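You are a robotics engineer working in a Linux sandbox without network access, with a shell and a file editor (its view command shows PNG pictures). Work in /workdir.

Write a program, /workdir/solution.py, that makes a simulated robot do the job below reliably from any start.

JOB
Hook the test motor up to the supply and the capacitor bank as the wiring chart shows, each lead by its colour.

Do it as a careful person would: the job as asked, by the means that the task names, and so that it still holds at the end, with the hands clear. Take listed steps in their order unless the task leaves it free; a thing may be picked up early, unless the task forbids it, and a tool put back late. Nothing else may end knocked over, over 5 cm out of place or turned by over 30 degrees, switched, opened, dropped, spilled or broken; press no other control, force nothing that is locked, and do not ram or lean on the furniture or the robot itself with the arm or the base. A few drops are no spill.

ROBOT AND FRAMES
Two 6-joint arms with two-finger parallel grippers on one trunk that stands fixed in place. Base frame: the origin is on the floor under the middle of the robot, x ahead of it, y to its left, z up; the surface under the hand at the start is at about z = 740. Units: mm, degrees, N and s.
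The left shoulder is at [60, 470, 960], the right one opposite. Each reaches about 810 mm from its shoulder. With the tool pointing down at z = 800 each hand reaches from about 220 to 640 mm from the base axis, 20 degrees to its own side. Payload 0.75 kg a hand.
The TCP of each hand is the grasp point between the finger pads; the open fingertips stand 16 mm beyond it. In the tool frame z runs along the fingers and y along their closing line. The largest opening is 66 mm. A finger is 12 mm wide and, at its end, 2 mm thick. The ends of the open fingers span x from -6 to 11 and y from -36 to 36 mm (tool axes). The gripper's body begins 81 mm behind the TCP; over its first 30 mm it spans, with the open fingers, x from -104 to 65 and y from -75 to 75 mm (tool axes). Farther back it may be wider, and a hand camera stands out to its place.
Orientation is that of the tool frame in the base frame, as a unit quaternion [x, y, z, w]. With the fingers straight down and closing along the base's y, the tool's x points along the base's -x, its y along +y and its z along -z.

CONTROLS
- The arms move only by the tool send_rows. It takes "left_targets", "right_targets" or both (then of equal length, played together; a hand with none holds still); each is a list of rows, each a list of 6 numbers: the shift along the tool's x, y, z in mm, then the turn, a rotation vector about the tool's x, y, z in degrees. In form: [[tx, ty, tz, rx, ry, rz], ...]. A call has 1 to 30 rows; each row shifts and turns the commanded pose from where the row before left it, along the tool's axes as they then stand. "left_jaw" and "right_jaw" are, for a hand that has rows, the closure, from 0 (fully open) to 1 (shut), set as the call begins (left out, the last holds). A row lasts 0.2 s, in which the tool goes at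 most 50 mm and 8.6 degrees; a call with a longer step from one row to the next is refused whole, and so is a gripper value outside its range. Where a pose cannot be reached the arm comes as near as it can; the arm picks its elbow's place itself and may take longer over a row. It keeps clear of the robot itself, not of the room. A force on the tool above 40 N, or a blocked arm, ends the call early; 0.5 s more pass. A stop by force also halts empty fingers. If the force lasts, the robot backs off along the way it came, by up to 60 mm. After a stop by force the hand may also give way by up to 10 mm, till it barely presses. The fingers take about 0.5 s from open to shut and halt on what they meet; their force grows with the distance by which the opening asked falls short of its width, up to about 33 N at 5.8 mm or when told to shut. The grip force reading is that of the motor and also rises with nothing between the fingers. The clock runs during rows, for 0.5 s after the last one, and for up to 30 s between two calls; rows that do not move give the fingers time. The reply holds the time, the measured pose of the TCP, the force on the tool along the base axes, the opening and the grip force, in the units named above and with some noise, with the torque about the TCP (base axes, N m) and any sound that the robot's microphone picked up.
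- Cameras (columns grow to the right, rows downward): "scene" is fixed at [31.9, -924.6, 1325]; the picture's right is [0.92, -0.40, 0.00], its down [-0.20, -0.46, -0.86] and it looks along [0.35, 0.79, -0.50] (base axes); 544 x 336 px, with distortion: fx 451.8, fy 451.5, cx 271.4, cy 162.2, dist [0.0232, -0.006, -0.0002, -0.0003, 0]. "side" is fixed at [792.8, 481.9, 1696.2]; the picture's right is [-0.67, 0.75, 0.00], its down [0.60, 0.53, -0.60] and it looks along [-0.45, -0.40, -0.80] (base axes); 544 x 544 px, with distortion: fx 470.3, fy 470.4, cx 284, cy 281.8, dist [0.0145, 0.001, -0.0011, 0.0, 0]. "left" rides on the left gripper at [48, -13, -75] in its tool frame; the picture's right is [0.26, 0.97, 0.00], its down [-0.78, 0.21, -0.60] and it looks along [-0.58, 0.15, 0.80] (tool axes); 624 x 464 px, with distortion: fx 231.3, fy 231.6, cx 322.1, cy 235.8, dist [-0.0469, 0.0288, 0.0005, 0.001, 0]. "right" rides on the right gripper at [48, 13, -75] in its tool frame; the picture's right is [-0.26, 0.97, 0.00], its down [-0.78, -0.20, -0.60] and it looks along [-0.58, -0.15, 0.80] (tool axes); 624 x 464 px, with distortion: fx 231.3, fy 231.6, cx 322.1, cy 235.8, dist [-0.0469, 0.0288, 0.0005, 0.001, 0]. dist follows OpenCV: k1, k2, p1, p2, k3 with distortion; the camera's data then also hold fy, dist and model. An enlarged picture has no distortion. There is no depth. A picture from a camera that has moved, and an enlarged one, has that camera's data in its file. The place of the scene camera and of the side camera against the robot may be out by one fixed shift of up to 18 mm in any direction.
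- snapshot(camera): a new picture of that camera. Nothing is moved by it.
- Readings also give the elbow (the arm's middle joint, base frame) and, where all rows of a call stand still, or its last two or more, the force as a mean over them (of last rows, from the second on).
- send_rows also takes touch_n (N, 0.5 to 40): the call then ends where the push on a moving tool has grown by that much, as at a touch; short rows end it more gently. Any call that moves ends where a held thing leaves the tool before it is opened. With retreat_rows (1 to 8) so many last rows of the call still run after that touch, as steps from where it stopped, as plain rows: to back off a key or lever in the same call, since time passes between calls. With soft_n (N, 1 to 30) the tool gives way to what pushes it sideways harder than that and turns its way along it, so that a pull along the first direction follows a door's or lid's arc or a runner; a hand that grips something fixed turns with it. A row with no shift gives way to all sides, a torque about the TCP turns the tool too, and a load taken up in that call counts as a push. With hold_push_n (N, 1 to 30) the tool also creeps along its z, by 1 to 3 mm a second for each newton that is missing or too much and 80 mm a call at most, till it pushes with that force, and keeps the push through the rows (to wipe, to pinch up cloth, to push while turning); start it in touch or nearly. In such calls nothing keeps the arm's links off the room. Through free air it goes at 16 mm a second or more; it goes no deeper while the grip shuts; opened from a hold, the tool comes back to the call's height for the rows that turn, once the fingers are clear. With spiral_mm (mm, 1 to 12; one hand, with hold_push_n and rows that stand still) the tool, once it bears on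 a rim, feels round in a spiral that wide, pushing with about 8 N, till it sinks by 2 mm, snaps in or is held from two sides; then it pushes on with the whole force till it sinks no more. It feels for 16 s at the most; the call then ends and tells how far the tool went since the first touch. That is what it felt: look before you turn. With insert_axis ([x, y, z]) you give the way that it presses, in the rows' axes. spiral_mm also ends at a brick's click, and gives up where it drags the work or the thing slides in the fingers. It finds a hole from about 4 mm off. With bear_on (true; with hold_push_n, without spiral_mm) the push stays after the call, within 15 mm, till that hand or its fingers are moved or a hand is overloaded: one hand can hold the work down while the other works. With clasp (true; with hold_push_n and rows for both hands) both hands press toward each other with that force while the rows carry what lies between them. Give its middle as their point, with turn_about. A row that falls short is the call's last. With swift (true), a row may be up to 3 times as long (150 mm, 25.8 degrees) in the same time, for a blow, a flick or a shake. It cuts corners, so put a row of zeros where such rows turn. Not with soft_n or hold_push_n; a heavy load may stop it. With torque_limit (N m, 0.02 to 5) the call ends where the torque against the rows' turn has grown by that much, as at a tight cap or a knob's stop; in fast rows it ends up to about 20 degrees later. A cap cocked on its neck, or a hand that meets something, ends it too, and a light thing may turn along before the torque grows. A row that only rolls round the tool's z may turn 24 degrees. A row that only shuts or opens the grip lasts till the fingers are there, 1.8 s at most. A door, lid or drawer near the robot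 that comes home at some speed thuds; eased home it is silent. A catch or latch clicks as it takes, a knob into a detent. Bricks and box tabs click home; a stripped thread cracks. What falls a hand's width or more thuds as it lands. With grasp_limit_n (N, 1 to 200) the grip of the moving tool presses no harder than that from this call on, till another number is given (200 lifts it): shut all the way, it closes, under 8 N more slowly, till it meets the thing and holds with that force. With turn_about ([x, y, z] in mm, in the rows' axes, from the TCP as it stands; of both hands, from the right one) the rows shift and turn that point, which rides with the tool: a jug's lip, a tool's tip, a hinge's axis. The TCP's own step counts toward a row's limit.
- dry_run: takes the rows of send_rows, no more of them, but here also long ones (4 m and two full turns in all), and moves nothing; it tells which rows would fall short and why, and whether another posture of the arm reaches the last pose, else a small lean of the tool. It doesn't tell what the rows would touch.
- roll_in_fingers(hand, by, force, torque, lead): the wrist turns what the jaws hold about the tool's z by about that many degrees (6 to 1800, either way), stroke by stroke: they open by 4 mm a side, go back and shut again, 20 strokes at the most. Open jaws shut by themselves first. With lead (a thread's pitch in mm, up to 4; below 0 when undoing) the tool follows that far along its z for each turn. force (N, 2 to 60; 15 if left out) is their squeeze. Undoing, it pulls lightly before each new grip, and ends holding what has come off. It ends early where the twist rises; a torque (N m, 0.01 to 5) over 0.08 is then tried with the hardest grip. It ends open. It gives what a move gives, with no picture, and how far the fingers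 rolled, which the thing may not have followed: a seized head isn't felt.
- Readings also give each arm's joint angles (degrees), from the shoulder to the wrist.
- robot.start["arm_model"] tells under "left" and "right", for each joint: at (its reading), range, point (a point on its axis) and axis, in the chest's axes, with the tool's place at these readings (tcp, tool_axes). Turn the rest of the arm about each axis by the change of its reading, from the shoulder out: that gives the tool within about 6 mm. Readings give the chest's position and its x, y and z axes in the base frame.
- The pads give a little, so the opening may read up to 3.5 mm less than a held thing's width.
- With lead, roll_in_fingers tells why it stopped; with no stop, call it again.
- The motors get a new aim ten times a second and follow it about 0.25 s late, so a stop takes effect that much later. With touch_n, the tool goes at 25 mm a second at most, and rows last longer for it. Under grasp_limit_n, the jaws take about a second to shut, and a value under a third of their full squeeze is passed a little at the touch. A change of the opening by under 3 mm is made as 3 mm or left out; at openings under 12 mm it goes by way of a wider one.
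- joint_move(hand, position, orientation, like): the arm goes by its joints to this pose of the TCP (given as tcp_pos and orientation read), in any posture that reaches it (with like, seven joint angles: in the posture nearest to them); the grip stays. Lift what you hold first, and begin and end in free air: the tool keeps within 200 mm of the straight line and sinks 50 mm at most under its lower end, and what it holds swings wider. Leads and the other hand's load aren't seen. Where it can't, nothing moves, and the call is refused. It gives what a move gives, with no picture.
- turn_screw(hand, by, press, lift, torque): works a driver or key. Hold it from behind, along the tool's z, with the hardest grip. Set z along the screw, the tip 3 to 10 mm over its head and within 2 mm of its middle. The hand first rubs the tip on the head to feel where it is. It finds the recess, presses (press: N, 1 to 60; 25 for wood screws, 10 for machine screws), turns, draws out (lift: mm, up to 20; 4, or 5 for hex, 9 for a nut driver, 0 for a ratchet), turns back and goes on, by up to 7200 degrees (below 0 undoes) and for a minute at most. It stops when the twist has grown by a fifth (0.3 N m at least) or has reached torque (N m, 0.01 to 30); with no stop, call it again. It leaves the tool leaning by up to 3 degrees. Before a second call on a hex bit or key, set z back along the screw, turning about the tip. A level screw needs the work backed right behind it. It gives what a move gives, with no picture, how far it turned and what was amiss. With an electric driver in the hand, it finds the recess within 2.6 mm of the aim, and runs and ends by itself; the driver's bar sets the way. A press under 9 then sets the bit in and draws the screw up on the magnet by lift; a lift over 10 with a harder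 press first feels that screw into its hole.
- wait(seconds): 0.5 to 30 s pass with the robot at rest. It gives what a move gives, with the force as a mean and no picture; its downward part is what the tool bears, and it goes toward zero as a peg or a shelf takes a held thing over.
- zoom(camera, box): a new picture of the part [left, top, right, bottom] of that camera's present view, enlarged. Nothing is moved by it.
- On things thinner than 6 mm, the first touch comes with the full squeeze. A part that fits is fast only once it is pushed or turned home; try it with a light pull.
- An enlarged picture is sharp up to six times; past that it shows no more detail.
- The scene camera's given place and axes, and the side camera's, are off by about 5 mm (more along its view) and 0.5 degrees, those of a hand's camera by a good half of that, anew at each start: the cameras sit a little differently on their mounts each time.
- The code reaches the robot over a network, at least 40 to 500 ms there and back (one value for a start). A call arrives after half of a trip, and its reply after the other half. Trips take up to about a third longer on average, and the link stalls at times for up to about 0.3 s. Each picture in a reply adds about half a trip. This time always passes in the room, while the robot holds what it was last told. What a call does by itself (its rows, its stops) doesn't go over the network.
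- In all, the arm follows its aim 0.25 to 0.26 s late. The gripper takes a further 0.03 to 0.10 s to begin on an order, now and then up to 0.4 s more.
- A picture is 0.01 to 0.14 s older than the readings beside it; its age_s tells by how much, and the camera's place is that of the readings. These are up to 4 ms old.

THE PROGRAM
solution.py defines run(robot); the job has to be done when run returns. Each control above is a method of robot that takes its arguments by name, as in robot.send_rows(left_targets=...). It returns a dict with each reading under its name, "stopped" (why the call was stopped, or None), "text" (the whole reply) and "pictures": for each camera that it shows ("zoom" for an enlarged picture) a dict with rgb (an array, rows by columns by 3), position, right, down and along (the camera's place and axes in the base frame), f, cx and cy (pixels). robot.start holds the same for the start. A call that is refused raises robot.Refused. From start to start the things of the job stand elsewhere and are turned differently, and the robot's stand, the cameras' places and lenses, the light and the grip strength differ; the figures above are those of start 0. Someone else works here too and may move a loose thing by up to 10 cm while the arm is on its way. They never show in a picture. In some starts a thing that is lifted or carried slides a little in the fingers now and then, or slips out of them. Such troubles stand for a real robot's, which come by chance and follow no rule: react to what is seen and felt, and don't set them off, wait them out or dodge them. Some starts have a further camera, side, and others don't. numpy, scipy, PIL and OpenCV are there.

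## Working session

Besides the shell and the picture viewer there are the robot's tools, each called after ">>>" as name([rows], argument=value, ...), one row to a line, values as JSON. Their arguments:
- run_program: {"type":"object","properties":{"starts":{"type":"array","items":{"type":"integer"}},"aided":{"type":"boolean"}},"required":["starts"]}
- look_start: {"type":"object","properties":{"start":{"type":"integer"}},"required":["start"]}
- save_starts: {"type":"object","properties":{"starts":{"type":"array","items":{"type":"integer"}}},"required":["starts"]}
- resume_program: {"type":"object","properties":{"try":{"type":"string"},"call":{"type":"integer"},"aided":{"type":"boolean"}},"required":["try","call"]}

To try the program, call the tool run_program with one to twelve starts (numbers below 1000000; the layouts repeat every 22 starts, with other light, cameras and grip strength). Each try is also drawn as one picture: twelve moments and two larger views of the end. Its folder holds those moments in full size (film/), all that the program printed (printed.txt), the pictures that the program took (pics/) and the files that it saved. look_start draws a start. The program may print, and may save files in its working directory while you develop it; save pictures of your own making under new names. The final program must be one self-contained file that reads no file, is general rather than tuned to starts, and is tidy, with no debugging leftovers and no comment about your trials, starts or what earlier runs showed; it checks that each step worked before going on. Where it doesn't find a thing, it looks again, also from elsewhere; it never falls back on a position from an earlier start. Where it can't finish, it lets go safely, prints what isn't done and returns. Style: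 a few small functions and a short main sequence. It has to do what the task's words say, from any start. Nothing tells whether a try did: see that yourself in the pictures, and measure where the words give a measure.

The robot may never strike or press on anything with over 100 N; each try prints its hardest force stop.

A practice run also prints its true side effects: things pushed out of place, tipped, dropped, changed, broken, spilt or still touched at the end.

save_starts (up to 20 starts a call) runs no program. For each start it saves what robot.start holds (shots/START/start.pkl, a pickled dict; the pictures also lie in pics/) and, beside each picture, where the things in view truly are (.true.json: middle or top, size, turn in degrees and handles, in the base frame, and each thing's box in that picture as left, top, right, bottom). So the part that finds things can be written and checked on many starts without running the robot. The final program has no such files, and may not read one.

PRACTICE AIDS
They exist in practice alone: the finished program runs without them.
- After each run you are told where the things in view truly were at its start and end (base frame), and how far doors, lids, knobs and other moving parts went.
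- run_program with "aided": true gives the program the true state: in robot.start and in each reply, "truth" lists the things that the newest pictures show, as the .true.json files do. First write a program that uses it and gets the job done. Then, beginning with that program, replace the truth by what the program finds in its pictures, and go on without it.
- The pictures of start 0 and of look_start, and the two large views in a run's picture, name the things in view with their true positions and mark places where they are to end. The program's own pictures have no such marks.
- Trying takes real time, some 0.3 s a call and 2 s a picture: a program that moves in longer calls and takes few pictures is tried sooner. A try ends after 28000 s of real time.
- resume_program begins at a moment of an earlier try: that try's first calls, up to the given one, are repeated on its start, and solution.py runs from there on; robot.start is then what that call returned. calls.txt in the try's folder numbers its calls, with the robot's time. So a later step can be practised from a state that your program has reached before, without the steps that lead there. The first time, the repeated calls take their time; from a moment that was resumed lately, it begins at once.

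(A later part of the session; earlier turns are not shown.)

```bash
cd /workdir && cat src/i_act.py
```

```text
def touch_down(arm, pose):
    """Lowers the hand to a pose, and on till the fingertips rest lightly on what is under them."""
    for depth in (1.5, 4, 6):
        goal = arm.toward(shift(-depth * UP) @ pose)
        drive({arm: arm.commands([goal])}, speed=30)
        if arm.pose[2, 3] > pose[2, 3] - depth + 1.5:
            break
    log('  down', untwist(inv(pose) @ arm.pose), (arm.pose - pose)[2, 3], arm.force)
    drive({arm: [arm.joints - SAG + np.sign(goal - arm.joints) * SLACK]}, speed=30)


def close_on(arm, grip, firm=True):
    """Shuts the fingers; tells whether they have a plug by two of its faces, and nothing else."""
    arm.grip(0)
    log('  gap', arm.gap)
    if not 10.5 < arm.gap < 14.5:
        return False
    arm.held = arm.meant = inv(grip)
    arm.firm = firm and arm.gap < 12.6
    return True


def measure_held(arm, colour):
    """Sees where the plug is between the fingers, and whether it is still held firmly; tells whether it showed well."""
    if not 10 < arm.gap < 14:
        arm.firm = False
        raise Setback(f"the plug has slipped, the fingers are {arm.gap} mm apart")
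    view = arm.look(place(arm.pose @ arm.held, (0, 0, 4)), 64)
    pose, quality = fit_held(view, view.hand @ arm.meant)
    x, _, z, _, tilt, _ = untwist(inv(view.hand @ arm.meant) @ pose)
    log('  held', view.n, untwist(inv(view.hand @ arm.meant) @ pose), quality, arm.gap)
    if quality < 0.56:
        return False
    arm.held, arm.firm = inv(view.hand) @ pose, arm.firm and x > -7 and abs(z) < 8 and abs(tilt) < 22
    return True


def let_go(arm, gap=25):
    """Opens the fingers a little and draws them back along their length."""
    arm.grip(gap)
    arm.move(*(arm.toward(arm.pose @ shift(0, 0, -way)) for way in (20, 45, 70, 95)), speed=80)


def hover(hand, height):
    """A hand's pose raised within the plane between its fingers."""
    way = UP - hand[2, 1] * hand[:3, 1]
    return shift(height * way / way[2]) @ hand


def pick(bench, colour, way):
    """Takes a lying plug, looking again on the way down, and lifts it a little."""
    arm, plug, grip = way.arm, way.plug, hand_on_plug(*way.grip)
    send_home(bench, bench.other(arm))
    arm.grip(opening(way.grip[2]))
    travel(bench, arm, arm.toward(hover(plug @ grip, 40), way.posture))
    arm.settle(hover(plug @ grip, 40), within=3, tries=1)
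    for width, height in ((90, 14), (64, 6)):
        views = [loose_view(bench, arm, plug[:3, 3], width)]
        spots = spot_lying(views, colour, plug[:3, 3], 40, [plug[2, 3] - 6.5])
        spots = [s for s in spots if norm((s[1] - plug)[:3, 3]) < 12 and s[1][:3, 2] @ plug[:3, 2] > 0.7]
        score, middle = (spots[0][0], spots[0][1][:3, 3]) if spots else (0.9, plug[:3, 3])
        seen = measure_lying(views, colour, score, frame(plug[:3, :3], middle), (1.5, 3, 3, 6, 4, 8))
        log('  hover', views[0].n, None if seen is None else untwist(inv(way.plug) @ seen))
        if seen is None:
            raise Setback("the plug is not where it was")
        plug = levelled(seen)
        arm.settle(hover(plug @ grip, height), within=height / 4)
    touch_down(arm, plug @ grip)
    for _ in range(2):
        if close_on(arm, hand_on_plug(way.grip[0]), firm=way.grip[0] >= 28):
            arm.move(arm.displaced(arm.joints, 45 * UP), speed=80)
            if arm.firm and not measure_held(arm, colour):
                arm.firm = False
            return
        arm.grip(opening(way.grip[2]))
        arm.move(arm.displaced(arm.joints, 4.5 * UP), speed=30)
    raise Setback("the fingers did not close on the plug alone")


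def roll_over(arm, position, roll):
    """Rolls the hand at a position, with the fingers down so that the cord stays clear of the gripper."""
    arm.move(*straight_path(arm, upright(arm, roll_of(arm.joints), position)), upright(arm, roll, position), speed=150)
    side_view('rolled')


def lay(arm, spot):
    """Takes a held lead sideways at its height, and brings its plug down to a spot on the bench."""
    down = upright(arm, roll_of(arm.joints), spot + 35 * UP)
    beside = arm.displaced(arm.joints, (0, spot[1] - arm.pose[1, 3], max(spot[2] + 250 - arm.pose[2, 3], 0)))
    arm.move(*straight_path(arm, beside), speed=120)
    arm.move(*straight_path(arm, arm.displaced(down, 150 * UP)), down, speed=120)


def lift_clear(bench, arm, lead):
    """Lifts a lead by its plug till it hangs free, circling once so that it sheds any lead that lay on it.

    A whole turn of the hand is left till then, as a lead that is twisted where it lies throws a loop round others.
    """
    spot = np.array([np.clip(arm.pose[0, 3] - 50, 270, 560), arm.pose[1, 3], bench.table + lead.hang + 65])
    roll = 170 if roll_of(arm.joints) > 60 else -170
    roll_over(arm, spot - 230 * UP, roll)
    arm.move(*straight_path(arm, outstretched(arm, roll, spot)), speed=130)
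    side_view('lifted')
    arm.move(*(outstretched(arm, roll, spot + step) for step in (*ring(60, 0, 8) * (-1, 1, 1), 0, 110 * UP)), speed=200)
    side_view('circled')
    if roll > 0:
        spot = np.array([280, 400 * arm.side, bench.table + 455])
        arm.move(*straight_path(arm, outstretched(arm, roll, spot + 150 * UP)), speed=150)
        roll_over(arm, spot, -roll)
        arm.move(*straight_path(arm, outstretched(arm, -roll, spot + 150 * UP)), speed=150)


# Where the hand stands (back, away from the robot, up), how much it looks at, and how far the plug may then be off.
STATIONS = [((112, 38, 124), 280, None), ((112, -22, 124), 280, (25, 25, 35)),
            ((55, -15, 70), 130, (6, 4, 5)), ((32, 0, 38), 90, (3, 2, 2))]


def present(bench, lead, giver, taker, position, dip=0):
    """Has a lead hang still with its lower plug at a position, and draws near it by stages; gives that plug's pose."""
    travel(bench, taker, facing_posture(taker, position + (38, 112 * taker.side, 139)))
    giver.move(*straight_path(giver, raised_posture(giver, lead, position, dip)), speed=150)
    giver.read(giver.robot.wait(seconds=6))
    if giver.gap < 2:
        raise Setback("the lead has slipped out of the fingers")
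    plug, views = hanging(taker, position + 15 * UP), []
    for (back, ahead, up), width, doubt in STATIONS:
        taker.move(taker.toward(following(taker, plug) @ shift(back, ahead * taker.side, -up) @ CATCH), speed=100)
        views.append(taker.look(plug[:3, 3], width))
        if doubt:
            plug, quality = measure_hanging(views[-3:], lead.colour, plug, doubt)
            if quality < 1.25:
                raise Setback("the hanging plug is not in sight")
    return plug


def go_round(arm, plug):
    """Takes the hand from the side of a hanging plug to its front, pointing down enough for the wrist to stay bent."""
    tilt = untwist(inv(hanging(arm, plug[:3, 3], 90)) @ plug)
    arm.move(*(arm.solve(hanging(arm, plug[:3, 3], 90 * k) @ twist(k ** 3 * tilt) @ shift(100 - 50 * k, 0, -20) @ CATCH
                         @ turn("y", 14 - 14 * k ** 2)) for k in np.linspace(0, 1, 7)), speed=100)


def catch(arm, seen, heading):
    """Takes a hanging plug that the hand stands close to."""
    plug = following(arm, seen, heading)
    if heading:
        go_round(arm, plug)
    arm.move(arm.toward(plug @ shift(14, 0, -12) @ CATCH), speed=80)
    arm.settle(plug @ CATCH, within=1.2, speed=50, tries=3)
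    log('  catch', heading, untwist(inv(hanging(arm, plug[:3, 3], heading)) @ plug)[3:], untwist(inv(plug) @ seen)[3:], untwist(inv(plug @ CATCH) @ arm.pose), arm.joints)
    if not close_on(arm, CATCH):
        let_go(arm, 36)
        raise Setback("the fingers did not close on the hanging plug")


def change_places(bench, lead, giver, taker):
    """Raises the plug that one hand holds while the other brings its plug down under it and lets it hang."""
    meeting = meeting_place(bench, giver, lead)
    middle = meeting + (0, -80 * giver.side, 30)
    move({giver: straight_path(giver, giver.displaced(giver.joints, middle - giver.pose[:3, 3])),
          taker: straight_path(taker, facing_posture(taker, middle + leeway(taker, lead, 30, 260, 40)))}, 150)
    top = raised_posture(giver, lead, meeting)
    roll_over(giver, middle + leeway(giver, lead, 20, 10, 200), roll_of(top))
    move({giver: straight_path(giver, top), taker: straight_path(taker, facing_posture(taker, meeting + 35 * UP))}, 120)
    side_view('changed')
    let_go(taker, 36)


def hand_over(bench, lead, giver):
    """Raises a lead by the plug that one hand holds, has the other take the lower plug afresh, and comes down again."""
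    taker, meeting = bench.other(giver), meeting_place(bench, giver, lead)
    if taker.held is not None:
        change_places(bench, lead, giver, taker)
    else:
        if giver.pose[2, 3] < meeting[2] + lead.hang - 120:
            send_home(bench, taker)
            lift_clear(bench, giver, lead)
        taker.grip(36)
    plug = present(bench, lead, giver, taker, meeting)
    heading = best_heading(taker, plug)
    if heading:  # to go round the plug, the taker needs it on its own side and the giver's wrist higher up
        plug = present(bench, lead, giver, taker, np.array([meeting[0], 30 * taker.side, meeting[2]]), dip=20)
        heading = best_heading(taker, plug)
    catch(taker, plug, heading)
    caught = (taker.pose @ taker.held)[:3, 3]
    lead.hang = (giver.pose @ giver.held)[2, 3] - caught[2]
    log('  hang', lead.hang, caught - meeting)
    if heading:
        taker.move(*straight_path(taker, facing_posture(taker, caught + 20 * UP)), speed=100)
    aside = giver.solve(shift(caught + leeway(giver, lead, 110, 250, 70)) @ hand_pose(180, -45))
    roll_over(giver, caught + leeway(giver, lead, 60, 200, 220), roll_of(aside))
    giver.move(*straight_path(giver, aside), speed=150)
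    side_view('aside')
    for arm in (taker, giver):
        if arm.firm:
            measure_held(arm, lead.colour)


def can_plug(bench, arm, socket):
    """Whether the grip is firm and leaves the hand room at a socket, or about as much as a new grip would."""
    return arm.firm and plugging_way(bench, arm, socket, arm.held)[0] > min(-35, plugging_way(bench, arm, socket, inv(CATCH))[0] - 8)


def waiting_posture(bench, arm, lead, other_socket):
    """Where a hand keeps its plug while the other works at its socket: aside and behind, with the cord slack."""
    spot = place(bench.panel, SOCKETS[other_socket] + 125 * UP) + leeway(arm, lead, 45, 285, 0)
    return arm.displaced(arm.joints, spot - arm.pose[:3, 3])


def trailing_posture(arm, q, step):
    """A posture that is a step from another, with the held plug's cord pointing as far to the rear as can be."""
    hand = arm.forward(q)
    poses = [shift(hand[:3, 3] + step) @ turn("y", tilt) @ frame(hand[:3, :3]) for tilt in range(65, 0, -10)]
    return next((arm.toward(pose, q) for pose in poses if arm.postures(pose, margin=8)), arm.displaced(q, step))


def carry_over(bench, arm, lead, socket, rear=50):
    """Brings a held plug over its socket, and gives its yaw.

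    The second plug of a lead comes down behind the rear row of sockets by rear (mm), so that the slack falls there.
    """
    other = bench.other(arm)
    score, q, yaw = plugging_way(bench, arm, socket, arm.held)
    log('  carry', socket, arm.joints, q, yaw, score)
    if q is None:
        raise Setback("there is no room for the hand at the socket")
    if other.held is None:
        for step in (leeway(arm, lead, 40, 40, 290), (rear - SOCKETS[socket][0], 0, 100)):
            arm.move(*straight_path(arm, trailing_posture(arm, q, step)), speed=120)
        arm.read(arm.robot.wait(seconds=3))
        side_view('trailed')
        arm.move(*straight_path(arm, arm.displaced(q, 65 * UP)), speed=100)
    else:
        move({arm: straight_path(arm, arm.displaced(q, 100 * UP)),
              other: straight_path(other, waiting_posture(bench, other, lead, socket))}, 150)
    side_view('carried')
    return yaw


def sight_socket(bench, arm, socket, yaw):
    """A plug's pose in a socket as the hand's camera has it from close by, and whether all of the socket shows."""
    view = loose_view(bench, arm)
    if arm.held is not None:
        view.hide(PLUG, [view.hand @ arm.held])
    panel, shares = fit_panel(view, bench.panel)
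    goal = panel @ inv(bench.panel) @ seated(bench, socket, yaw)
    log('  aim', view.n, (goal - seated(bench, socket, yaw))[:3, 3], untwist(inv(bench.panel) @ panel)[3:], (shares > 0.6).sum(), shares[list(SOCKETS).index(socket)])
    return goal, shares[list(SOCKETS).index(socket)] > 0.93


def sweep(arm, goal, height):
    """Stirs round a socket with the pin, to push away a cord that lies across it."""
    tip, mouth = arm.held @ shift(0, 0, 28), goal @ shift(0, 0, 14 - height)
    arm.settle(mouth, tip, speed=30, tries=2)
    for point in (*ring(14, 0, 8)[2:], *ring(14, 0, 8)[:3], (0, 8, -12)):
        arm.move(arm.toward(mouth @ shift(point), point=tip), speed=40)
        log('   sweep', pin_in(arm, goal), arm.force)


def look_over(bench, arm, colour, socket, yaw, goal, height):
    """Has the pin at a height over its socket and looks at both; tells if the plug showed, and all that sight_socket does."""
    arm.settle(goal @ shift(0, 0, 14 - height), arm.held @ shift(0, 0, 28), within=height / 5, tries=3)
    seen = measure_held(arm, colour)
    if not arm.firm:
        raise Setback("the plug does not sit well between the fingers")
    return seen, *sight_socket(bench, arm, socket, yaw)


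def aim_at(bench, arm, lead, socket, yaw, offset, sliding):
    """Brings the pin just over the mouth of its socket, cleared of cords; gives the plug's pose when home.

    The pin stands off by offset (mm) toward the camera, and by what it will slide under a push of sliding (N).
    """
    look = partial(look_over, bench, arm, lead.colour, socket, yaw)
    seen, goal, free = look(seated(bench, socket, yaw), 24)
    for rear, height in ((90, 1), (70, 0)):
        if not free and bench.other(arm).held is None:
            carry_over(bench, arm, lead, socket, rear)
            seen, goal, free = look(goal, 24)
        if not free:
            sweep(arm, goal, height)
            seen, goal, free = look(goal, 24)
    seen_close, goal, _ = look(goal, 9)
    if not (seen or seen_close):
        arm.firm = False
        raise Setback("the plug does not show between the fingers")
    tip = arm.held @ shift(0, 0, 28)
    upstream = shift(-sliding * arm.give(tip) * (1, 1, 0))
    log('  upstream', goal[:3, :3].T @ upstream[:3, 3])
    arm.settle(upstream @ goal @ shift(offset, 0, 11), tip, within=1.0, speed=30, tries=5)
    return goal


def pin_in(arm, goal):
    """Where the tip of the pin is from the mouth of its socket; it is 14 mm deep when the plug is home."""
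    return place(inv(goal) @ arm.pose @ arm.held, (0, 0, 28)) - (0, 0, 14)


def feel_in(arm, goal):
    """Feels round for the hole with the pin; tells whether it has sunk in where the hole is."""
    log('  over', pin_in(arm, goal), arm.reply['clock'])
    with suppress(Setback):
        send({arm: np.zeros((3, 6))}, hold_push_n=6, spiral_mm=6, insert_axis=(-arm.pose[2, :3]).tolist())
    x, y, depth = pin_in(arm, goal)
    log('  felt', pin_in(arm, goal), arm.force, arm.reply['clock'], arm.heard)
    return depth > 4 and np.hypot((x + 0.5) / 3, (y - 0.3) / 2.2) < 1


# The force (N) of each push, and how the hand is rocked about the pin for it (degrees about x and y).
PUSHES = [(14, 0, 0), (20, 0, 0), (25, 0, 0), (29, 0, 0), (32, 0, 0), (33, 0, 4), (33, 0, -4), (34, 2, 0), (34, -2, 0), (35.5, 0, 0)]


def press_home(arm, goal):
    """Feels the pin into the socket and pushes straight down till it snaps in; tells whether it did."""
    arm.heard, point, aim = "", arm.held @ shift(0, 0, 22), arm.pose @ arm.held
    for force, *rocking in PUSHES if feel_in(arm, goal) else []:
        if (force > 20 and "snap" in arm.heard) or norm(pin_in(arm, goal)[:2]) > 4:
            break
        arm.bear(-force * UP, aim @ twist((0, 0, 0, *rocking, 0)), point)
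        log('  press', force, pin_in(arm, goal), arm.force, arm.heard)
    for force in (8, 2, 0):
        if arm.force[2] > force:
            arm.bear(-force * UP, aim, point)
    log('  unload', pin_in(arm, goal), arm.force, arm.heard)
    return arm.heard.rfind("snap") > arm.heard.rfind("pop")


def draw_out(arm, goal):
    """Pulls the held plug straight up, ever harder, and lifts it; tells whether its pin has left the socket."""
    aim = arm.pose @ arm.held
    for force in (6, 12, 17, 21, 24, 27, 0, 20, 25, 30, 0):
        if pin_in(arm, goal)[2] < -2:
            break
        if force and pin_in(arm, goal)[2] > 3:
            arm.bear(force * UP, aim, arm.held)
        else:
            with suppress(Setback):
                arm.move(arm.displaced(arm.joints, 28 * UP), speed=50)
        log('  pull', force, pin_in(arm, goal), arm.force, arm.gap, arm.heard)
    return pin_in(arm, goal)[2] < -2 and arm.gap > 9


def withdraw(bench, arm):
    """Lets go of a seated plug and leaves; if the cord holds the hand back, tips the gripper to let it slide off."""
    let_go(arm)
    side_view('released')
    slack = arm.joints
    for roll in (-75, 75):
        with suppress(Stop):
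            return send_home(bench, arm)
        tipped = arm.displaced(slack + (0, 0, 0, 0, 0, roll), 25 * UP).clip(arm.low + 2, arm.high - 2)
        with suppress(Stop):
            arm.move(slack, tipped, arm.displaced(tipped, (0, -roll * 1.6 * arm.side, 0)), speed=60)
        side_view('unhooked')
    send_home(bench, arm)


def plug_in(bench, arm, lead, socket):
    """Seats the plug that an arm holds, and takes the hand away."""
    yaw = carry_over(bench, arm, lead, socket)
    for offset, sliding in ((0.4, 2.5), (-1.4, 1), (2.2, 3.5), (0.4, 0)):  # the distance from the camera is least sure
        goal = aim_at(bench, arm, lead, socket, yaw, offset, sliding)
        home = press_home(arm, goal)
        if home or not draw_out(arm, goal):
            bench.filled[socket] = yaw
            bench.unsure |= set() if home else {socket}
            log(' seated', socket, home)
            return withdraw(bench, arm)
    arm.firm = False
    raise Setback("the plug does not go in")


def unplug(bench, arm, socket):
    """Draws a plug out of its socket again."""
    yaw = bench.filled[socket]
    arm.grip(26)
    hand = seated(bench, socket, yaw) @ CATCH
    travel(bench, arm, arm.toward(hand @ shift(0, 0, -60), arm.solve(hand)))
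    goal, _ = sight_socket(bench, arm, socket, yaw)
    for way in (22, 0):
        arm.settle(goal @ CATCH @ shift(0, 0, -way), within=1.5, speed=50, tries=3)
    bench.unsure.add(socket)
    arm.grip(0)
    log('  gap', arm.gap)
    arm.held = arm.meant = inv(CATCH)
    if arm.gap > 9 and not draw_out(arm, goal):
        let_go(arm)
        raise Setback("the plug does not come out")
    del bench.filled[socket]
    bench.unsure.remove(socket)
    arm.move(arm.displaced(arm.joints, 45 * UP), speed=80)
    if arm.gap < 9:
        raise Setback("the plug is no longer in its socket")
    arm.firm = arm.gap < 12.6
```

```bash
cd /workdir && cat src/f_bench.py src/g_plan.py
```

```text
def hand_pose(heading, lean):
    """The hand pointing down and leaning toward a heading, with its camera on that side."""
    return turn("z", heading) @ turn("y", 180 - lean) @ turn("z", 180)


def hand_points(gap):
    """Points on the outside of the hand, in the tool frame."""
    levels = ((16.5, -5.5, 1.5), (-2, -9, 9), (-20, -13, 17), (-33, -15, 30), (-50, -22, 33), (-70, -22, 33))
    finger = np.vstack([block((6, back), (gap / 2, gap / 2 + thick), (z,)) for z, back, thick in levels])
    return np.vstack([finger, finger * (1, -1, 1), block((40, 52, 64), (-26, 0, 26), (-64, -80, -100)),
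                      block((-25, 25), range(-75, 76, 15), (-78, -111)),
                      *(block((x,), (-24, 0, 24), (z,)) for x, z in ((-55, -84), (-80, -86), (-104, -92), (-115, -117), (-78, -136))),
                      block((-32, 32), (-32, 32), (-140, -170, -200, -230))])


def platform_distance(points):
    return np.maximum(points[..., 0] - 172, points[..., 2] - 832)


class Bench:
    """What is known of the bench: where the panel stands, and which sockets hold a plug."""

    def __init__(self, arms):
        self.arms, self.panel, self.sightings, self.chart_front = arms, None, [], {1: 205.0, -1: 205.0}
        self.filled, self.unsure = {}, set()  # the yaw of the plug in each socket, and where it may not be home

    @property
    def table(self):
        return self.panel[2, 3] - BOX_HEIGHT

    def other(self, arm):
        return next(other for other in self.arms.values() if other is not arm)

    def solids(self, cords=0):
        """The lower and upper corners of all that stands on the bench, in the panel's frame."""
        floor = -BOX_HEIGHT
        solids = [((-67, y - 69, floor), (35, y + 69, z)) for y, z, _ in BOXES.values()]
        solids += [((75, -65, floor), (202, 65, -43)), ((35, -55, floor), (100, 0, -25)), ((88, -48, floor), (186, 48, 100))]
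        for side, front in self.chart_front.items():
            y = sorted((0, 265 * side))
            solids += [((front + 0.5 * max(top - 90, 0), y[0], floor), (600, y[1], top)) for top in (90, 170, 250, 330)]
        solids += [(SOCKETS[name] - (8 + cords, 8 + cords, 0), SOCKETS[name] + (8 + cords, 8 + cords, 38 + cords))
                   for name in self.filled]
        return np.array(solids, float)

    def distance(self, points, cords=0):
        """How far each point is from the things on the bench and from the robot's own platform."""
        solids, local = self.solids(cords), place(inv(self.panel), points)[..., None, :]
        outside = np.maximum(solids[:, 0] - local, local - solids[:, 1])
        things = (norm(outside.clip(0), axis=-1) + outside.max(-1).clip(None, 0)).min(-1)
        return np.minimum(things, platform_distance(points))

    def floor(self, point):
        """The height of what a thing at this place would lie on."""
        at = place(inv(self.panel), point)[:2]
        tops = [high[2] for low, high in self.solids()[:6] if np.all(low[:2] < at) and np.all(at < high[:2])]
        return self.panel[2, 3] + max(tops, default=-BOX_HEIGHT)

    def note_free(self, point):
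        """Takes the chart's stand to begin only behind a point at which a plug lies."""
        x, y, _ = place(inv(self.panel), point)
        if abs(y) < 290:
            self.chart_front[np.sign(y)] = max(self.chart_front[np.sign(y)], x + 45)

    def within(self, point):
        x, y, _ = place(inv(self.panel), point)
        return -230 < x < 300 and abs(y) < 680

    def room(self, pose, gap, cords=0):
        """The room that is left round a hand at this pose; the fingertips may reach the table."""
        local = hand_points(gap)
        points = place(pose, local) + 10 * UP * (local[:, 2:] > 0)
        above = np.where(local[:, 2] > -30, np.inf, points[:, 2] - self.table)
        return (np.minimum(self.distance(points, cords), above) - 0.04 * norm(local, axis=1)).min()

    def path_room(self, arm, path, gap, cords=0):
        poses = [arm.forward(q) for a, b in zip(path, path[1:])
                 for q in np.linspace(a, b, int(np.abs((b - a) * (3, 3, 3, 1, 1, 1)).max() / 8) + 2)[1:]]
        return min(min(self.room(pose, gap, cords), pose[2, 3] - self.table) for pose in poses)

    def sight_panel(self, arm, view, doubt):
        """Finds the panel in a picture, near where it is expected, and learns from it; tells whether it could."""
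        guess = search_panel(view, self.panel, np.array([3, 3, 3, 1, 1, 1]) * doubt)
        fits = [fit_shape([view], SOCKET_RINGS, guess @ shift(x, y, 0), np.array([4, 4, 4, 1.5, 1.5, 1.5]) * doubt,
                          dark_edge, (3.5, 2.5, 1.5, 0.7)) for x, y in product((0, -40, 40), (0, -42, 42))]
        (_, rival), (pose, shares) = sorted(fits, key=lambda fit: (fit[1] > 0.7).sum())[-2:]
        centres = np.array(list(SOCKETS.values()))[shares > 0.7]
        log('  sight', arm.name, view.n, len(centres), (rival > 0.7).sum())
        if len(centres) < max(8, (rival > 0.7).sum() + 2):
            return False
        rays = place(inv(view.camera) @ pose, centres)
        self.sightings.append((arm.name, arm.joints, centres, rays / norm(rays, axis=1)[:, None]))
        if self.calibrate() < 0.6:
            return True
        log('  dropped')
        self.sightings.pop()
        self.calibrate()
        return False

    def calibrate(self):
        """Finds the joints' offsets, the cameras' seats and the panel's place that agree with all sightings."""
        spread = np.r_[np.tile([1.2, 0.5, 0.7, 3, 2.5, 3, 2.5, 2.5, 2.5, 0.3, 0.3, 0.3], 2), 50, 50, 2, 5]
        prior = np.r_[np.zeros(24), self.panel[:2, 3], PANEL_Z, 0]

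        def misses(x):
            self.arms["left"].errors, self.arms["right"].errors = x[:12], x[12:24]
            self.panel = shift(x[24:27]) @ turn("z", x[27])
            cameras = [self.arms[name].forward(q) @ self.arms[name].mount for name, q, _, _ in self.sightings]
            seen = [place(inv(camera) @ self.panel, s[2]) for camera, s in zip(cameras, self.sightings)]
            return np.concatenate([(x - prior) / spread] + [(at / norm(at, axis=1)[:, None] - s[3]).ravel() / 0.004
                                                            for at, s in zip(seen, self.sightings)])

        start = np.r_[self.arms["left"].errors, self.arms["right"].errors, self.panel[:3, 3], azimuth(self.panel[:, 0])]
        best = least_squares(misses, start, x_scale=spread, loss="soft_l1", f_scale=2, ftol=1e-4, max_nfev=30).x
        return np.sqrt(np.mean(misses(best) ** 2))


def viewpoints(bench, arm, target, distance, turns):
    """Clear postures from which the camera has the target in the open part of its picture, the nearest first."""
    found = []
    for heading, lean in turns:
        pose = hand_pose(heading, lean)
        pose[:3, 3] = target - place(pose, arm.mount[:3, 3] + distance * np.array([-0.31, 0.06 * arm.side, 0.95]))
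        if pose[2, 3] > bench.table + 60 and bench.room(pose, 66, cords=40) > 25:
            found += arm.postures(pose, margin=8)
    return sorted(found, key=lambda q: np.abs(q - arm.joints).sum())


def home(arm):
    return arm.solve(shift(280, 540 * arm.side, 1040) @ hand_pose(180, 0))


def travel(bench, arm, goal):
    """Takes the empty hand to a posture, over whatever is in the way."""
    start = arm.joints
    up, down = (arm.displaced(q, UP * max(bench.table + 220 - arm.forward(q)[2, 3], 0)) for q in (start, goal))
    enough = min(25, *(bench.room(arm.forward(q), arm.gap, cords=30) - 1 for q in (start, goal)))
    raised = [np.r_[q[0], home(arm)[1:3], q[3:]] for q in (up, down)]
    path = max(([up, down, goal], [up, *raised, down, goal]),
               key=lambda path: min(bench.path_room(arm, [start, *path], arm.gap, cords=30), enough))
    arm.move(*path, speed=240)


def calibrate_arm(bench, arm):
    """Shows the panel to a hand's camera from a round of viewpoints; tells whether it was seen often enough."""
    seen = 0
    for heading, lean, distance in CALIBRATION_VIEWS:
        turns = [((heading + change) * arm.side, lean) for change in (0, -20, 20)]
        for q in viewpoints(bench, arm, place(bench.panel, (-20, 80 * arm.side, 0)), distance, turns)[:1]:
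            travel(bench, arm, q)
            seen += bench.sight_panel(arm, arm.look(), doubt=3 if seen < 3 else 1)
    travel(bench, arm, home(arm))
    return seen >= 4


def get_bearings(bench):
    """Finds the panel, and calibrates both arms on it."""
    for arm in bench.arms.values():
        arm.move(home(arm))
        view = arm.look()
        ground = top_view(view, view.tones, (280, 560 * arm.side - 260), (420, 560 * arm.side + 260), TABLE_Z, 0.2)[0]
        arm.tint = np.median(ground.reshape(-1, 3), axis=0)
    for x, arm in product((330, 390), bench.arms.values()):
        arm.move(arm.solve(shift(x, 110 * arm.side, 1100) @ hand_pose(180, -10)))
        bench.panel, bench.sightings = spot_panel(arm.look()), []
        log('panel', untwist(bench.panel))
        if calibrate_arm(bench, arm) and calibrate_arm(bench, bench.other(arm)):
            return
    raise Setback("the sockets are not in sight")


CALIBRATION_VIEWS = [(-160, 10, 270), (-160, -15, 220), (-100, 20, 230), (-60, 45, 260), (-20, 20, 200),
                     (20, 40, 240), (70, 10, 220), (140, -10, 260)]


# Lean of the hand toward the cord, turn about the vertical and lean to the side.
GRIPS = list(product((35, 28), (8, -8), (0,))) + list(product((35, 28, 15, 0, -20, -35), (0,), (0, 12, -12, 26, -26)))
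CATCH = shift(0, 0, -3.5) @ turn("y", 41 - 90) @ shift(0, 0, -6)  # the hand's pose in the frame of a hanging plug
LONGEST = 460.0  # how far one plug of a long lead hangs under the other


def opening(roll=0):
    """How wide the fingers come down on a plug; a hand that leans to the side would else reach over it."""
    return 28 - abs(roll) / 4


def hand_on_plug(lean, yaw=0, roll=0):
    """The hand's pose in the frame of a lying plug, with the fingertips just down on what the plug lies on."""
    pose = shift(0, 0, -3) @ turn("x", yaw) @ turn("z", roll) @ turn("y", lean - 90) @ shift(0, 0, -11.5)
    tips = place(pose, block((-5.5, 5.5), (-opening(roll) / 2, opening(roll) / 2), (16.5,)))
    return shift(-6.5 - tips[:, 0].min(), 0, 0) @ pose


def levelled(plug):
    """A plug's pose without its roll, and without a slope that is too slight to matter."""
    slope = np.degrees(np.arcsin(plug[2, 2]))
    return lying(plug[:3, 3], azimuth(plug[:, 2])) @ turn("y", slope if abs(slope) > 12 else 0)


def seated(bench, socket, yaw=0.0):
    """A plug's pose in a socket; at no yaw its x is toward the robot."""
    return bench.panel @ shift(SOCKETS[socket]) @ turn("z", yaw) @ turn("y", 180) @ shift(0, 0, -14)


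def ease(bench, arm, q, gap):
    """How comfortable a posture is: 0 at best, and less the nearer it is to a thing or to a limit of the arm."""
    room = bench.room(arm.forward(q), gap)
    limits = min((q - arm.low).min(), (arm.high - q).min(), q[4] - 3, q[2] - arm.crook - 12)
    return -np.inf if room < 0 else min(room - 12, 0) + min(limits - 15, 0)


def plugging_way(bench, arm, socket, held):
    """The best way to have a plug in a socket, as (ease, posture, yaw)."""
    best = (-np.inf, None, None)
    for yaw in range(-70, 71, 10):
        hand = seated(bench, socket, yaw) @ inv(held)
        sinking = platform_distance(place(shift(-40 * UP) @ hand, hand_points(12))).min()  # a push aims that much lower
        for q, above in product(arm.postures(hand), arm.postures(shift(25 * UP) @ hand)):
            if np.abs(q - above).max() < 40:
                score = ease(bench, arm, q, 24) - abs(yaw) / 16 + min(sinking - 12, 0)
                best = max(best, (score, q, yaw), key=lambda way: way[0])
    return best


def taking_ways(bench, plug):
    """Ways to take a lying plug; best are those in which it can be plugged in without a change of grip."""
    ways = []
    for arm, (lean, yaw, roll) in product(bench.arms.values(), GRIPS):
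        for q in arm.postures(plug @ hand_on_plug(lean, yaw, roll)):
            score = ease(bench, arm, q, opening(roll)) - abs(yaw) / 3 - roll ** 2 / 42
            score += (lean - 35) / 2 if lean >= 28 else -18 - abs(lean - 15) / 8
            ways.append(SimpleNamespace(score=score, arm=arm, plug=plug, grip=(lean, yaw, roll), posture=q))
    return [way for way in ways if way.score > -np.inf]


def meeting_place(bench, giver, lead):
    """Where the lower plug of a raised lead is to hang: over the bare strip in front of the boxes, and anew after a setback."""
    y, z = [(50, 180), (20, 200), (80, 175), (0, 180), (60, 215)][lead.setbacks % 5]
    return np.array([place(bench.panel, (-120, 0, 0))[0], y * giver.side, bench.table + z])


def leeway(arm, lead, ahead, aside, up):
    """A step from one plug of a lead toward an arm's side, shortened for a short lead."""
    return np.array([ahead, aside * arm.side, up]) * min((lead.hang - 130) / 350, 1)


def hanging(arm, position, heading=0):
    """The pose of a plug that hangs pin down, facing an arm's side or, at a heading of 90, the robot."""
    return shift(position) @ turn("z", (heading - 90) * arm.side) @ turn("y", 180)


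def following(arm, plug, heading=0):
    """A hanging plug's pose, turned only as far as a hand from that heading can turn after it."""
    plain = hanging(arm, plug[:3, 3], heading)
    turns = Rotation.from_matrix((inv(plain) @ plug)[:3, :3]).as_euler("XYZ", degrees=True)
    turns[2] = wrap(4 * turns[2]) / 4
    x, y, z = (turns - turns.clip((-3, -6, -3), (3, 0, 3))).clip((-45, -33, -28), (45, 2, 28))
    return plain @ turn("x", x) @ turn("y", y) @ turn("z", z)


def best_heading(arm, plug):
    """From where to take a hanging plug: from the side, unless a hand cannot follow its tilt from there."""
    side, front = (np.degrees(norm(following(arm, plug, heading)[:3, 2] - plug[:3, 2])) for heading in (0, 90))
    log('  awkward', 0, side, front)
    return 90 if side > max(9, front + 2) else 0


def facing_posture(arm, position):
    """The posture in which a hand points to the other's side and has a plug that hangs at a position in its fingers."""
    return arm.toward(hanging(arm, position) @ CATCH, np.array([40.0, 20, 110, 50, 45, -80]))


def raised_posture(arm, lead, position, dip=0):
    """The posture in which the held plug stands about pin up, with the other end of its lead at a position.

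    The hand points ahead and up, less steeply by dip, and is rolled so that coming down will not twist the cord.
    """
    top = shift(position + (lead.hang - 40) * UP) @ turn("z", 180) @ shift(18, 0, 0)
    for tilt in sorted(product(range(-60, 61, 10), repeat=2), key=lambda tilt: np.hypot(tilt[0], tilt[1] + dip)):
        for q in arm.postures(top @ twist((0, 0, 0, *tilt, 0)) @ shift(40 * UP) @ inv(arm.held)):
            if q[3] < 0 and roll_of(q) < -90:
                return q
    raise Setback("the lead cannot be raised")


def roll_of(q):
    return q[3] + q[5]


def upright(arm, roll, position):
    """The posture with the fingers about straight down at a position."""
    down = arm.solve(shift(position) @ hand_pose(180, 0))
    down[2] = min(down[2], arm.high[2] - 4)
    down[3:] = 0, np.clip(180 - down[1] - down[2], 15, 120), np.clip(roll, -170, 170)
    return arm.displaced(down, position - arm.forward(down)[:3, 3])


def outstretched(arm, roll, position):
    """A posture with the wrist nearly straight, in which the hand reaches high up."""
    q = np.r_[arm.solve(shift(position) @ hand_pose(180, 0))[0], -10, 85, 0, 45, roll]
    return arm.displaced(q, position - arm.forward(q)[:3, 3])


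def straight_path(arm, goal):
    """Postures that turn the wrist evenly on a straight way to a goal."""
    a, b = arm.pose[:3, 3], arm.forward(goal)[:3, 3]
    steps = [(arm.joints + share * (goal - arm.joints), a + share * (b - a)) for share in np.linspace(0, 1, 7)[1:-1]]
    return [arm.displaced(q, point - arm.forward(q)[:3, 3]) for q, point in steps] + [goal]


def wiring_order(bench, chart):
    """The colours in an order that leaves the hands most room: the rear row of sockets before the front row."""
    def comfort(order):
        before, scores = dict(bench.filled), []
        for colour in order:
            for arm, socket in share_out(bench, chart[colour]).items():
                scores.append(plugging_way(bench, arm, socket, inv(CATCH))[0])
                bench.filled[socket] = 0
        bench.filled = before
        return -sum(score ** 2 for score in scores)

    rows = [[colour for colour in chart if (SOCKETS[chart[colour][1]][0] < 0) == front] for front in (False, True)]
    return [colour for row in rows for colour in max(permutations(row), key=comfort)]


def share_out(bench, sockets):
    """Which arm serves which socket of a lead, the motor's first."""
    outer, inner = sockets
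    arm = bench.arms["left" if SOCKETS[outer][1] > 0 else "right"]
    return {bench.other(arm): inner, arm: outer}
```

```bash
cd /workdir && cat src/h_search.py src/j_main.py exp/hook.py mk.sh edit.py
```

```text
SURVEYS = [(110, 330), (110, -330), (60, 500), (60, -500), (-130, 200), (-130, -200), (130, 170), (130, -170),
           (-130, 0), (-130, 420), (-130, -420), (0, 130), (0, -130)]


def send_home(bench, arm):
    if np.abs(arm.joints - home(arm)).max() > 5:
        travel(bench, arm, home(arm))


def look_at(bench, target):
    """Takes the nearer hand to where it sees a point from above, and gives that arm, if either can."""
    for arm in sorted(bench.arms.values(), key=lambda arm: -arm.side * target[1]):
        for q in viewpoints(bench, arm, target, 310, product(range(0, 360, 30), (18, 35)))[:1]:
            send_home(bench, bench.other(arm))
            travel(bench, arm, q)
            return arm


def move_across(bench, arm, spot, first):
    """Takes the hand to where it sees a spot along another line than in a first picture; tells whether it could."""
    for q in viewpoints(bench, arm, spot, 280, product(range(0, 360, 20), (5, 20, 35))):
        if unit(spot - first.camera[:3, 3]) @ unit(spot - (arm.forward(q) @ arm.mount)[:3, 3]) < 0.94:
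            travel(bench, arm, q)
            return True
    return False


def loose_view(bench, arm, *close_up):
    """A picture without the plugs that are in their sockets."""
    view = arm.look(*close_up)
    view.hide(PLUG, [seated(bench, *item) for item in bench.filled.items()])
    return view


def crowding(view, colour, plug):
    """How much of the ground on which the fingers will come down beside a plug is taken by other leads."""
    ground = view.cover([place(plug, block((0,), (-20, 20), (-18, 22)))]) * (1 - view.cover([place(plug, 1.3 * BODY)]))
    others = np.max([view.likeness(other) for other in CHART if other != colour], axis=0)
    return (others * ground).sum() / (ground.sum() + 1)


def survey(bench, arm, colour, target):
    """The loose plugs of a colour that show from where the hand is, each with how crowded it lies."""
    plugs, sightings, floors = [], [], bench.table + np.arange(0, 73, 8)
    view = loose_view(bench, arm)
    spots = [pose[:3, 3] for _, pose in spot_lying([view], colour, target, 280, floors[:1]) if bench.within(pose[:3, 3])]
    for spot in sorted(spots, key=lambda spot: bench.floor(spot) > bench.table)[:6]:
        view = loose_view(bench, arm, spot, 110)
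        if len(sightings) < 3 and spot_lying([view], colour, spot, 45, floors[:1]):
            sightings.append((spot, view))
    for spot, first in sightings:
        if any(norm(spot[:2] - plug[:2, 3]) < 16 for plug, _ in plugs):
            continue
        raised = spot + (first.camera[:3, 3] - spot) * 0.08
        views = [first, loose_view(bench, arm, raised, 130)] if move_across(bench, arm, raised, first) else [first]
        for score, guess in spot_lying(views, colour, raised, 65, floors[:9 * len(views) - 8])[:6]:
            if all(norm((guess - plug)[:2, 3]) > 16 for plug, _ in plugs):
                plug = measure_lying(views, colour, score, guess)
                if plug is not None and bench.within(plug[:3, 3]) and bench.floor(plug[:3, 3]) < plug[2, 3] + 5:
                    height = plug[2, 3] - bench.floor(plug[:3, 3]) - 7
                    plugs.append((shift(-height * UP * (height < 7)) @ plug, crowding(first, colour, plug)))
    log(' plugs', [(place(inv(bench.panel), p[:3, 3]).round(), round(azimuth(p[:, 2])), round(np.degrees(np.arcsin(p[2, 2]))), round(c, 2)) for p, c in plugs])
    return plugs


def free_runs(bench, arm, colour, plugs):
    """How far the cord runs from each plug before it goes under something, as a share of the longest such run.

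    A lead that is woven round another comes free if it is lifted by its upper leg, and winds round it if by the lower.
    """
    headings = azimuth(plugs[0][:, 1]) + np.array([0, 180, -30, 30, 150, 210])
    middle = np.mean([place(plug, (0, 0, -90)) for plug in plugs], axis=0)
    for q in viewpoints(bench, arm, middle, 300, product(headings, (18, 35)))[:1]:
        travel(bench, arm, q)
    view = arm.look()
    labels, _ = ndimage.label(view.likeness(colour) > 0.3, np.ones((3, 3)))
    runs = np.array([np.isin(labels[labels > 0], labels[view.cover([place(plug, BODY)]) > 0]).sum() + 1 for plug in plugs])
    log(' runs', view.n, runs)
    return runs / runs.max()


def find_lead(bench, lead):
    """Looks round the bench, first where the lead was last, for a way to take it; setbacks vary the choice."""
    targets = [place(bench.panel, (x, y, -BOX_HEIGHT)) for x, y in SURVEYS]
    near = targets[int(SOCKETS[CHART[lead.colour][0]][1] < 0)] if lead.last_seen is None else lead.last_seen
    targets = [near] + sorted((target for target in targets if norm(target - near) > 60), key=lambda target: norm(target - near))
    ways = []
    for k, target in enumerate(targets):
        arm = look_at(bench, target + np.r_[RANDOM.normal(size=2), 0] * 8 * min(lead.setbacks, 4))
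        plugs = [] if arm is None else survey(bench, arm, lead.colour, target)
        for plug, _ in plugs:
            bench.note_free(plug[:3, 3])
        runs = free_runs(bench, arm, lead.colour, [plug for plug, _ in plugs]) if len(plugs) > 1 else [1]
        for (plug, crowded), run_share in zip(plugs, runs):
            ways += [(way.score - 80 * crowded - 20 * (1 - run_share), way) for way in taking_ways(bench, levelled(plug))]
        if ways and max(score for score, _ in ways) > -40 - 5 * k:
            break
    if not ways:
        lead.setbacks += 4  # other leads had better go first
        raise Setback("no plug is in sight and within reach")
    return max(ways, key=lambda item: item[0] + 3 * min(lead.setbacks, 4) * RANDOM.normal())[1]


CHART = {"red": ("230 V", "U1"), "blue": ("N", "U2"), "white": ("TEMP", "TH"), "black": ("COM", "Z1"),
         "green": ("EARTH", "PE"), "yellow": ("20 uF", "Z2")}


def recover(bench):
    """After a setback: backs low hands off, and notes which hand has lost its plug."""
    for arm in bench.arms.values():
        with suppress(Setback):
            if arm.pose[2, 3] < bench.table + 150:
                arm.move(arm.displaced(arm.joints, 30 * UP), speed=60)
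        arm.read(arm.robot.wait(seconds=0.5))
        with suppress(Setback):
            if arm.gap < 2:
                arm.grip(opening())


def missing(bench, colour):
    return [socket for socket in CHART[colour] if socket not in bench.filled or socket in bench.unsure]


def put_down(bench, lead):
    """Empties both hands; a lead that is in no socket is laid beside the boxes, to be taken afresh."""
    holding = sorted((arm for arm in bench.arms.values() if arm.held is not None), key=lambda arm: arm.pose[2, 3])
    for arm in holding:
        if arm is holding[-1] and not bench.filled.keys() & CHART[lead.colour]:
            lead.last_seen = place(bench.panel, (20, 400 * arm.side, -BOX_HEIGHT))
            with suppress(Setback):
                lay(arm, lead.last_seen)
        with suppress(Setback):
            let_go(arm, 40)
            send_home(bench, arm)


def advance(bench, lead):
    """Takes the next step toward having both plugs of a lead in their sockets."""
    sockets = share_out(bench, CHART[lead.colour])
    waiting = [arm for arm, socket in sockets.items() if socket not in bench.filled]
    holding = [arm for arm in waiting if arm.held is not None]
    ready = [arm for arm in holding if can_plug(bench, arm, sockets[arm])]
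    unsure = [arm for arm, socket in sockets.items() if socket in bench.unsure]
    if ready == waiting and not unsure:
        plug_in(bench, ready[0], lead, sockets[ready[0]])
    elif len(waiting) < 2:
        arm = (unsure or [bench.other(waiting[0])])[0]
        if not holding or norm((holding[0].pose - seated(bench, sockets[arm]))[:3, 3]) < 240:
            put_down(bench, lead)
            send_home(bench, bench.other(arm))
        unplug(bench, arm, sockets[arm])
    elif holding and lead.hand_overs < 4:
        lead.hand_overs += 1
        hand_over(bench, lead, (ready or sorted(holding, key=lambda arm: arm.pose[2, 3]))[0])
    else:
        put_down(bench, lead)
        way = find_lead(bench, lead)
        log(' plan', way.score, way.arm.name, way.grip, way.posture)
        lead.last_seen, lead.hand_overs = way.plug[:3, 3], 0
        pick(bench, lead.colour, way)


def connect(bench, lead):
    """Gets both plugs of a lead into their sockets, or lays it down after too many setbacks."""
    limit = lead.setbacks + 10
    for _ in range(40):
        if not missing(bench, lead.colour) or lead.setbacks >= limit:
            break
        checkpoint(lead.colour)
        try:
            advance(bench, lead)
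        except Setback as setback:
            log(' setback', setback)
            overview('setback')
            lead.setbacks += 1
            recover(bench)
            if isinstance(setback, Stop):  # the cord may be caught on something
                put_down(bench, lead)
    overview(lead.colour)
    put_down(bench, lead)


def inspect(bench):
    """Looks at each box along two lines, and takes note of any socket that shows empty along both."""
    for y, z, _ in BOXES.values():
        middle = place(bench.panel, (-20, y, z))
        arm = look_at(bench, middle)
        views = [] if arm is None else [arm.look(middle, 180)]
        if views and move_across(bench, arm, middle, views[0]):
            views.append(arm.look(middle, 180))
            shares = np.min([fit_panel(view, bench.panel)[1] for view in views], axis=0)
            log('  inspect', views[0].n, {s: round(float(share), 2) for s, share in zip(SOCKETS, shares) if share})
            for socket, share in zip(SOCKETS, shares):
                if share > 0.8:
                    bench.filled.pop(socket, None)
                    bench.unsure.discard(socket)


def run(robot):
    bench = Bench({name: Arm(robot, name) for name in ("left", "right")})
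    try:
        get_bearings(bench)
        log(untwist(bench.panel), *[a.errors for a in bench.arms.values()])
        leads = [SimpleNamespace(colour=colour, hang=LONGEST, last_seen=None, setbacks=0, hand_overs=0)
                 for colour in wiring_order(bench, CHART)]
        bench.leads = leads; log([lead.colour for lead in leads])
        wire(bench, leads)
    except Setback as setback:
        print("Stopped:", setback)
    for colour in CHART:
        for socket in missing(bench, colour):
            print(f"Not done: the {colour} lead is not plugged into {socket}.")


def wire(bench, leads):
    for _ in range(3):
        for lead in leads[:3] + leads:  # the rear row is hard to reach once the front row is filled
            if missing(bench, lead.colour):
                connect(bench, lead)
        with suppress(Setback):
            inspect(bench)
        if not any(missing(bench, lead.colour) for lead in leads):
            break
    for arm in bench.arms.values():
        send_home(bench, arm)

# ---- dev hooks
import pickle,sys,os,time
np.set_printoptions(precision=1,suppress=True,linewidth=200)
_log=open('log.txt','w',buffering=1); _views=[]; _state={'calls':0,'bench':None,'robot':None}
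def log(*a): print(*[round(float(x),2) if isinstance(x,(float,np.floating)) else x for x in a],file=_log)
_look=Arm.look
def _look2(self,*a,**k):
    v=_look(self,*a,**k); os.makedirs('views',exist_ok=True); v.n=len(_views); b=_state['bench']; f=sys._getframe(1)
    pic=dict(v.picture); pic['rgb']=cv2.imencode('.png',pic['rgb'])[1]
    pickle.dump(dict(pic=pic,camera=v.camera,hand=v.hand,gap=v.gap,tint=v.tint,arm=self.name,q=self.joints,cmd=self.command,mount=self.mount,clock=self.reply['clock'],args=a,
        truth=_state.get('truth'),held=self.held,meant=self.meant,panel=b and b.panel,filled=b and dict(b.filled),caller=f.f_code.co_name,loc={k:x for k,x in f.f_locals.items() if isinstance(x,(str,np.ndarray,int,float))}),open('views/%03d.pkl'%v.n,'wb')); _views.append(1)
    return v
Arm.look=_look2
class _Count:
    def __init__(s,r): s.r=r; s.start=r.start; s.Refused=r.Refused
    def __getattr__(s,n):
        f=getattr(s.r,n)
        def g(**k):
            _state['calls']+=1; r=f(**k)
            if 'truth' in r: _state['truth']=r['truth']
            if r.get('stopped'): log('  !! stopped',n,r['stopped'].split('):')[-1][:60],sys._getframe(3).f_code.co_name)
            for l in r.get('text','').splitlines():
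                if not l.startswith(('left','right','chest','clock','scene','side','zoom','force stops','stopped','heard')) and 'stops so far' not in l and l.strip() and n not in('snapshot','zoom'): log('  ..',l[:200])
            return r
        return g
_ainit=Arm.__init__
def _ainit2(self,robot,name):
    if _state['robot'] is None: _state['robot']=_Count(robot)
    _ainit(self,_state['robot'],name)
Arm.__init__=_ainit2
_binit=Bench.__init__
def _binit2(self,*a): _binit(self,*a); _state['bench']=self
Bench.__init__=_binit2
def checkpoint(tag):
    b=_state['bench']; r=_state['robot'].wait(seconds=0.5); log('CHECKPOINT',tag,'call',_state['calls'],'clock',r['clock'],'view',len(_views))
    pickle.dump((_state['calls'],{k:v for k,v in b.__dict__.items() if k!='arms'},{n:{k:v for k,v in a.__dict__.items() if k!='robot'} for n,a in b.arms.items()}),open('cp_%d.pkl'%_state['calls'],'wb'))
def restore(robot,path):
    _state['calls'],B,A=pickle.load(open(path,'rb')); _state['robot']=_Count(robot); arms={}
    for n,d in A.items(): a=arms[n]=Arm.__new__(Arm); a.__dict__.update(d); a.robot=_state['robot']
    b=Bench(arms); b.__dict__.update(B); return b
def overview(tag=''):
    r=_state['robot']; b=_state['bench']; cam='side' if 'side' in r.start.get('pictures',{}) or 'side' in _state.get('cams',()) else 'scene'
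    p=r.start['pictures'].get(cam)
    if p is None: return
    v=View(p); c=v.project(place(b.panel,(0,0,0))); h=v.pixels_per_mm(b.panel[:3,3])*330
    im=r.zoom(camera=cam,box=[int(max(c[0]-h,0)),int(max(c[1]-h*.85,0)),int(min(c[0]+h,v.size[0])),int(min(c[1]+h*.75,v.size[1]))])['pictures']['zoom']['rgb']
    os.makedirs('over',exist_ok=True); cv2.imwrite('over/%04d_%s.jpg'%(_state['calls'],tag.replace(' ','')),im[...,::-1])
def side_view(tag):
    r=_state['robot']; cam='side' if 'side' in r.start.get('pictures',{}) or 'side' in _state.get('cams',()) else 'scene'
    os.makedirs('over',exist_ok=True); im=r.snapshot(camera=cam)['pictures'][cam]['rgb']; cv2.imwrite('over/%04d_%s.jpg'%(_state['calls'],tag),im[...,::-1])
def auto_restore(robot):
    import glob
    for f in sorted(glob.glob('/workdir/runs/*/log.txt'))[::-1]:
        for l in open(f):
            w=l.split()
            if l.startswith('CHECKPOINT') and abs(float(w[-3])-robot.start["clock"])<0.8:
                p=os.path.dirname(f)+'/cp_%s.pkl'%w[-5]
                if not os.path.exists(p): continue
                A=pickle.load(open(p,'rb'))[2]
                if norm(A['left']['read_pose'][:3,3]-robot.start['left_tcp_pos'])>5: continue
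                b=restore(robot,p); log('restored',p); _state['cams']=('side',) if os.path.exists(os.path.dirname(f)+'/pics/000_side.png') else ()
                return b,next(x for x in b.leads if x.colour==w[1])
#!/bin/bash
cd /workdir; cat src/[a-y]_*.py exp/hook.py "$@" > solution.py; python3 -m py_compile solution.py
def sub(f,a,b):
    f='/workdir/src/'+f; s=open(f).read(); assert s.count(a)==1,(f,a,s.count(a)); open(f,'w').write(s.replace(a,b))
def cut(f,a,b,new):
    f='/workdir/src/'+f; s=open(f).read(); i=s.index(a); j=s.index(b,i) if b else len(s); open(f,'w').write(s[:i]+new+s[j:])
```

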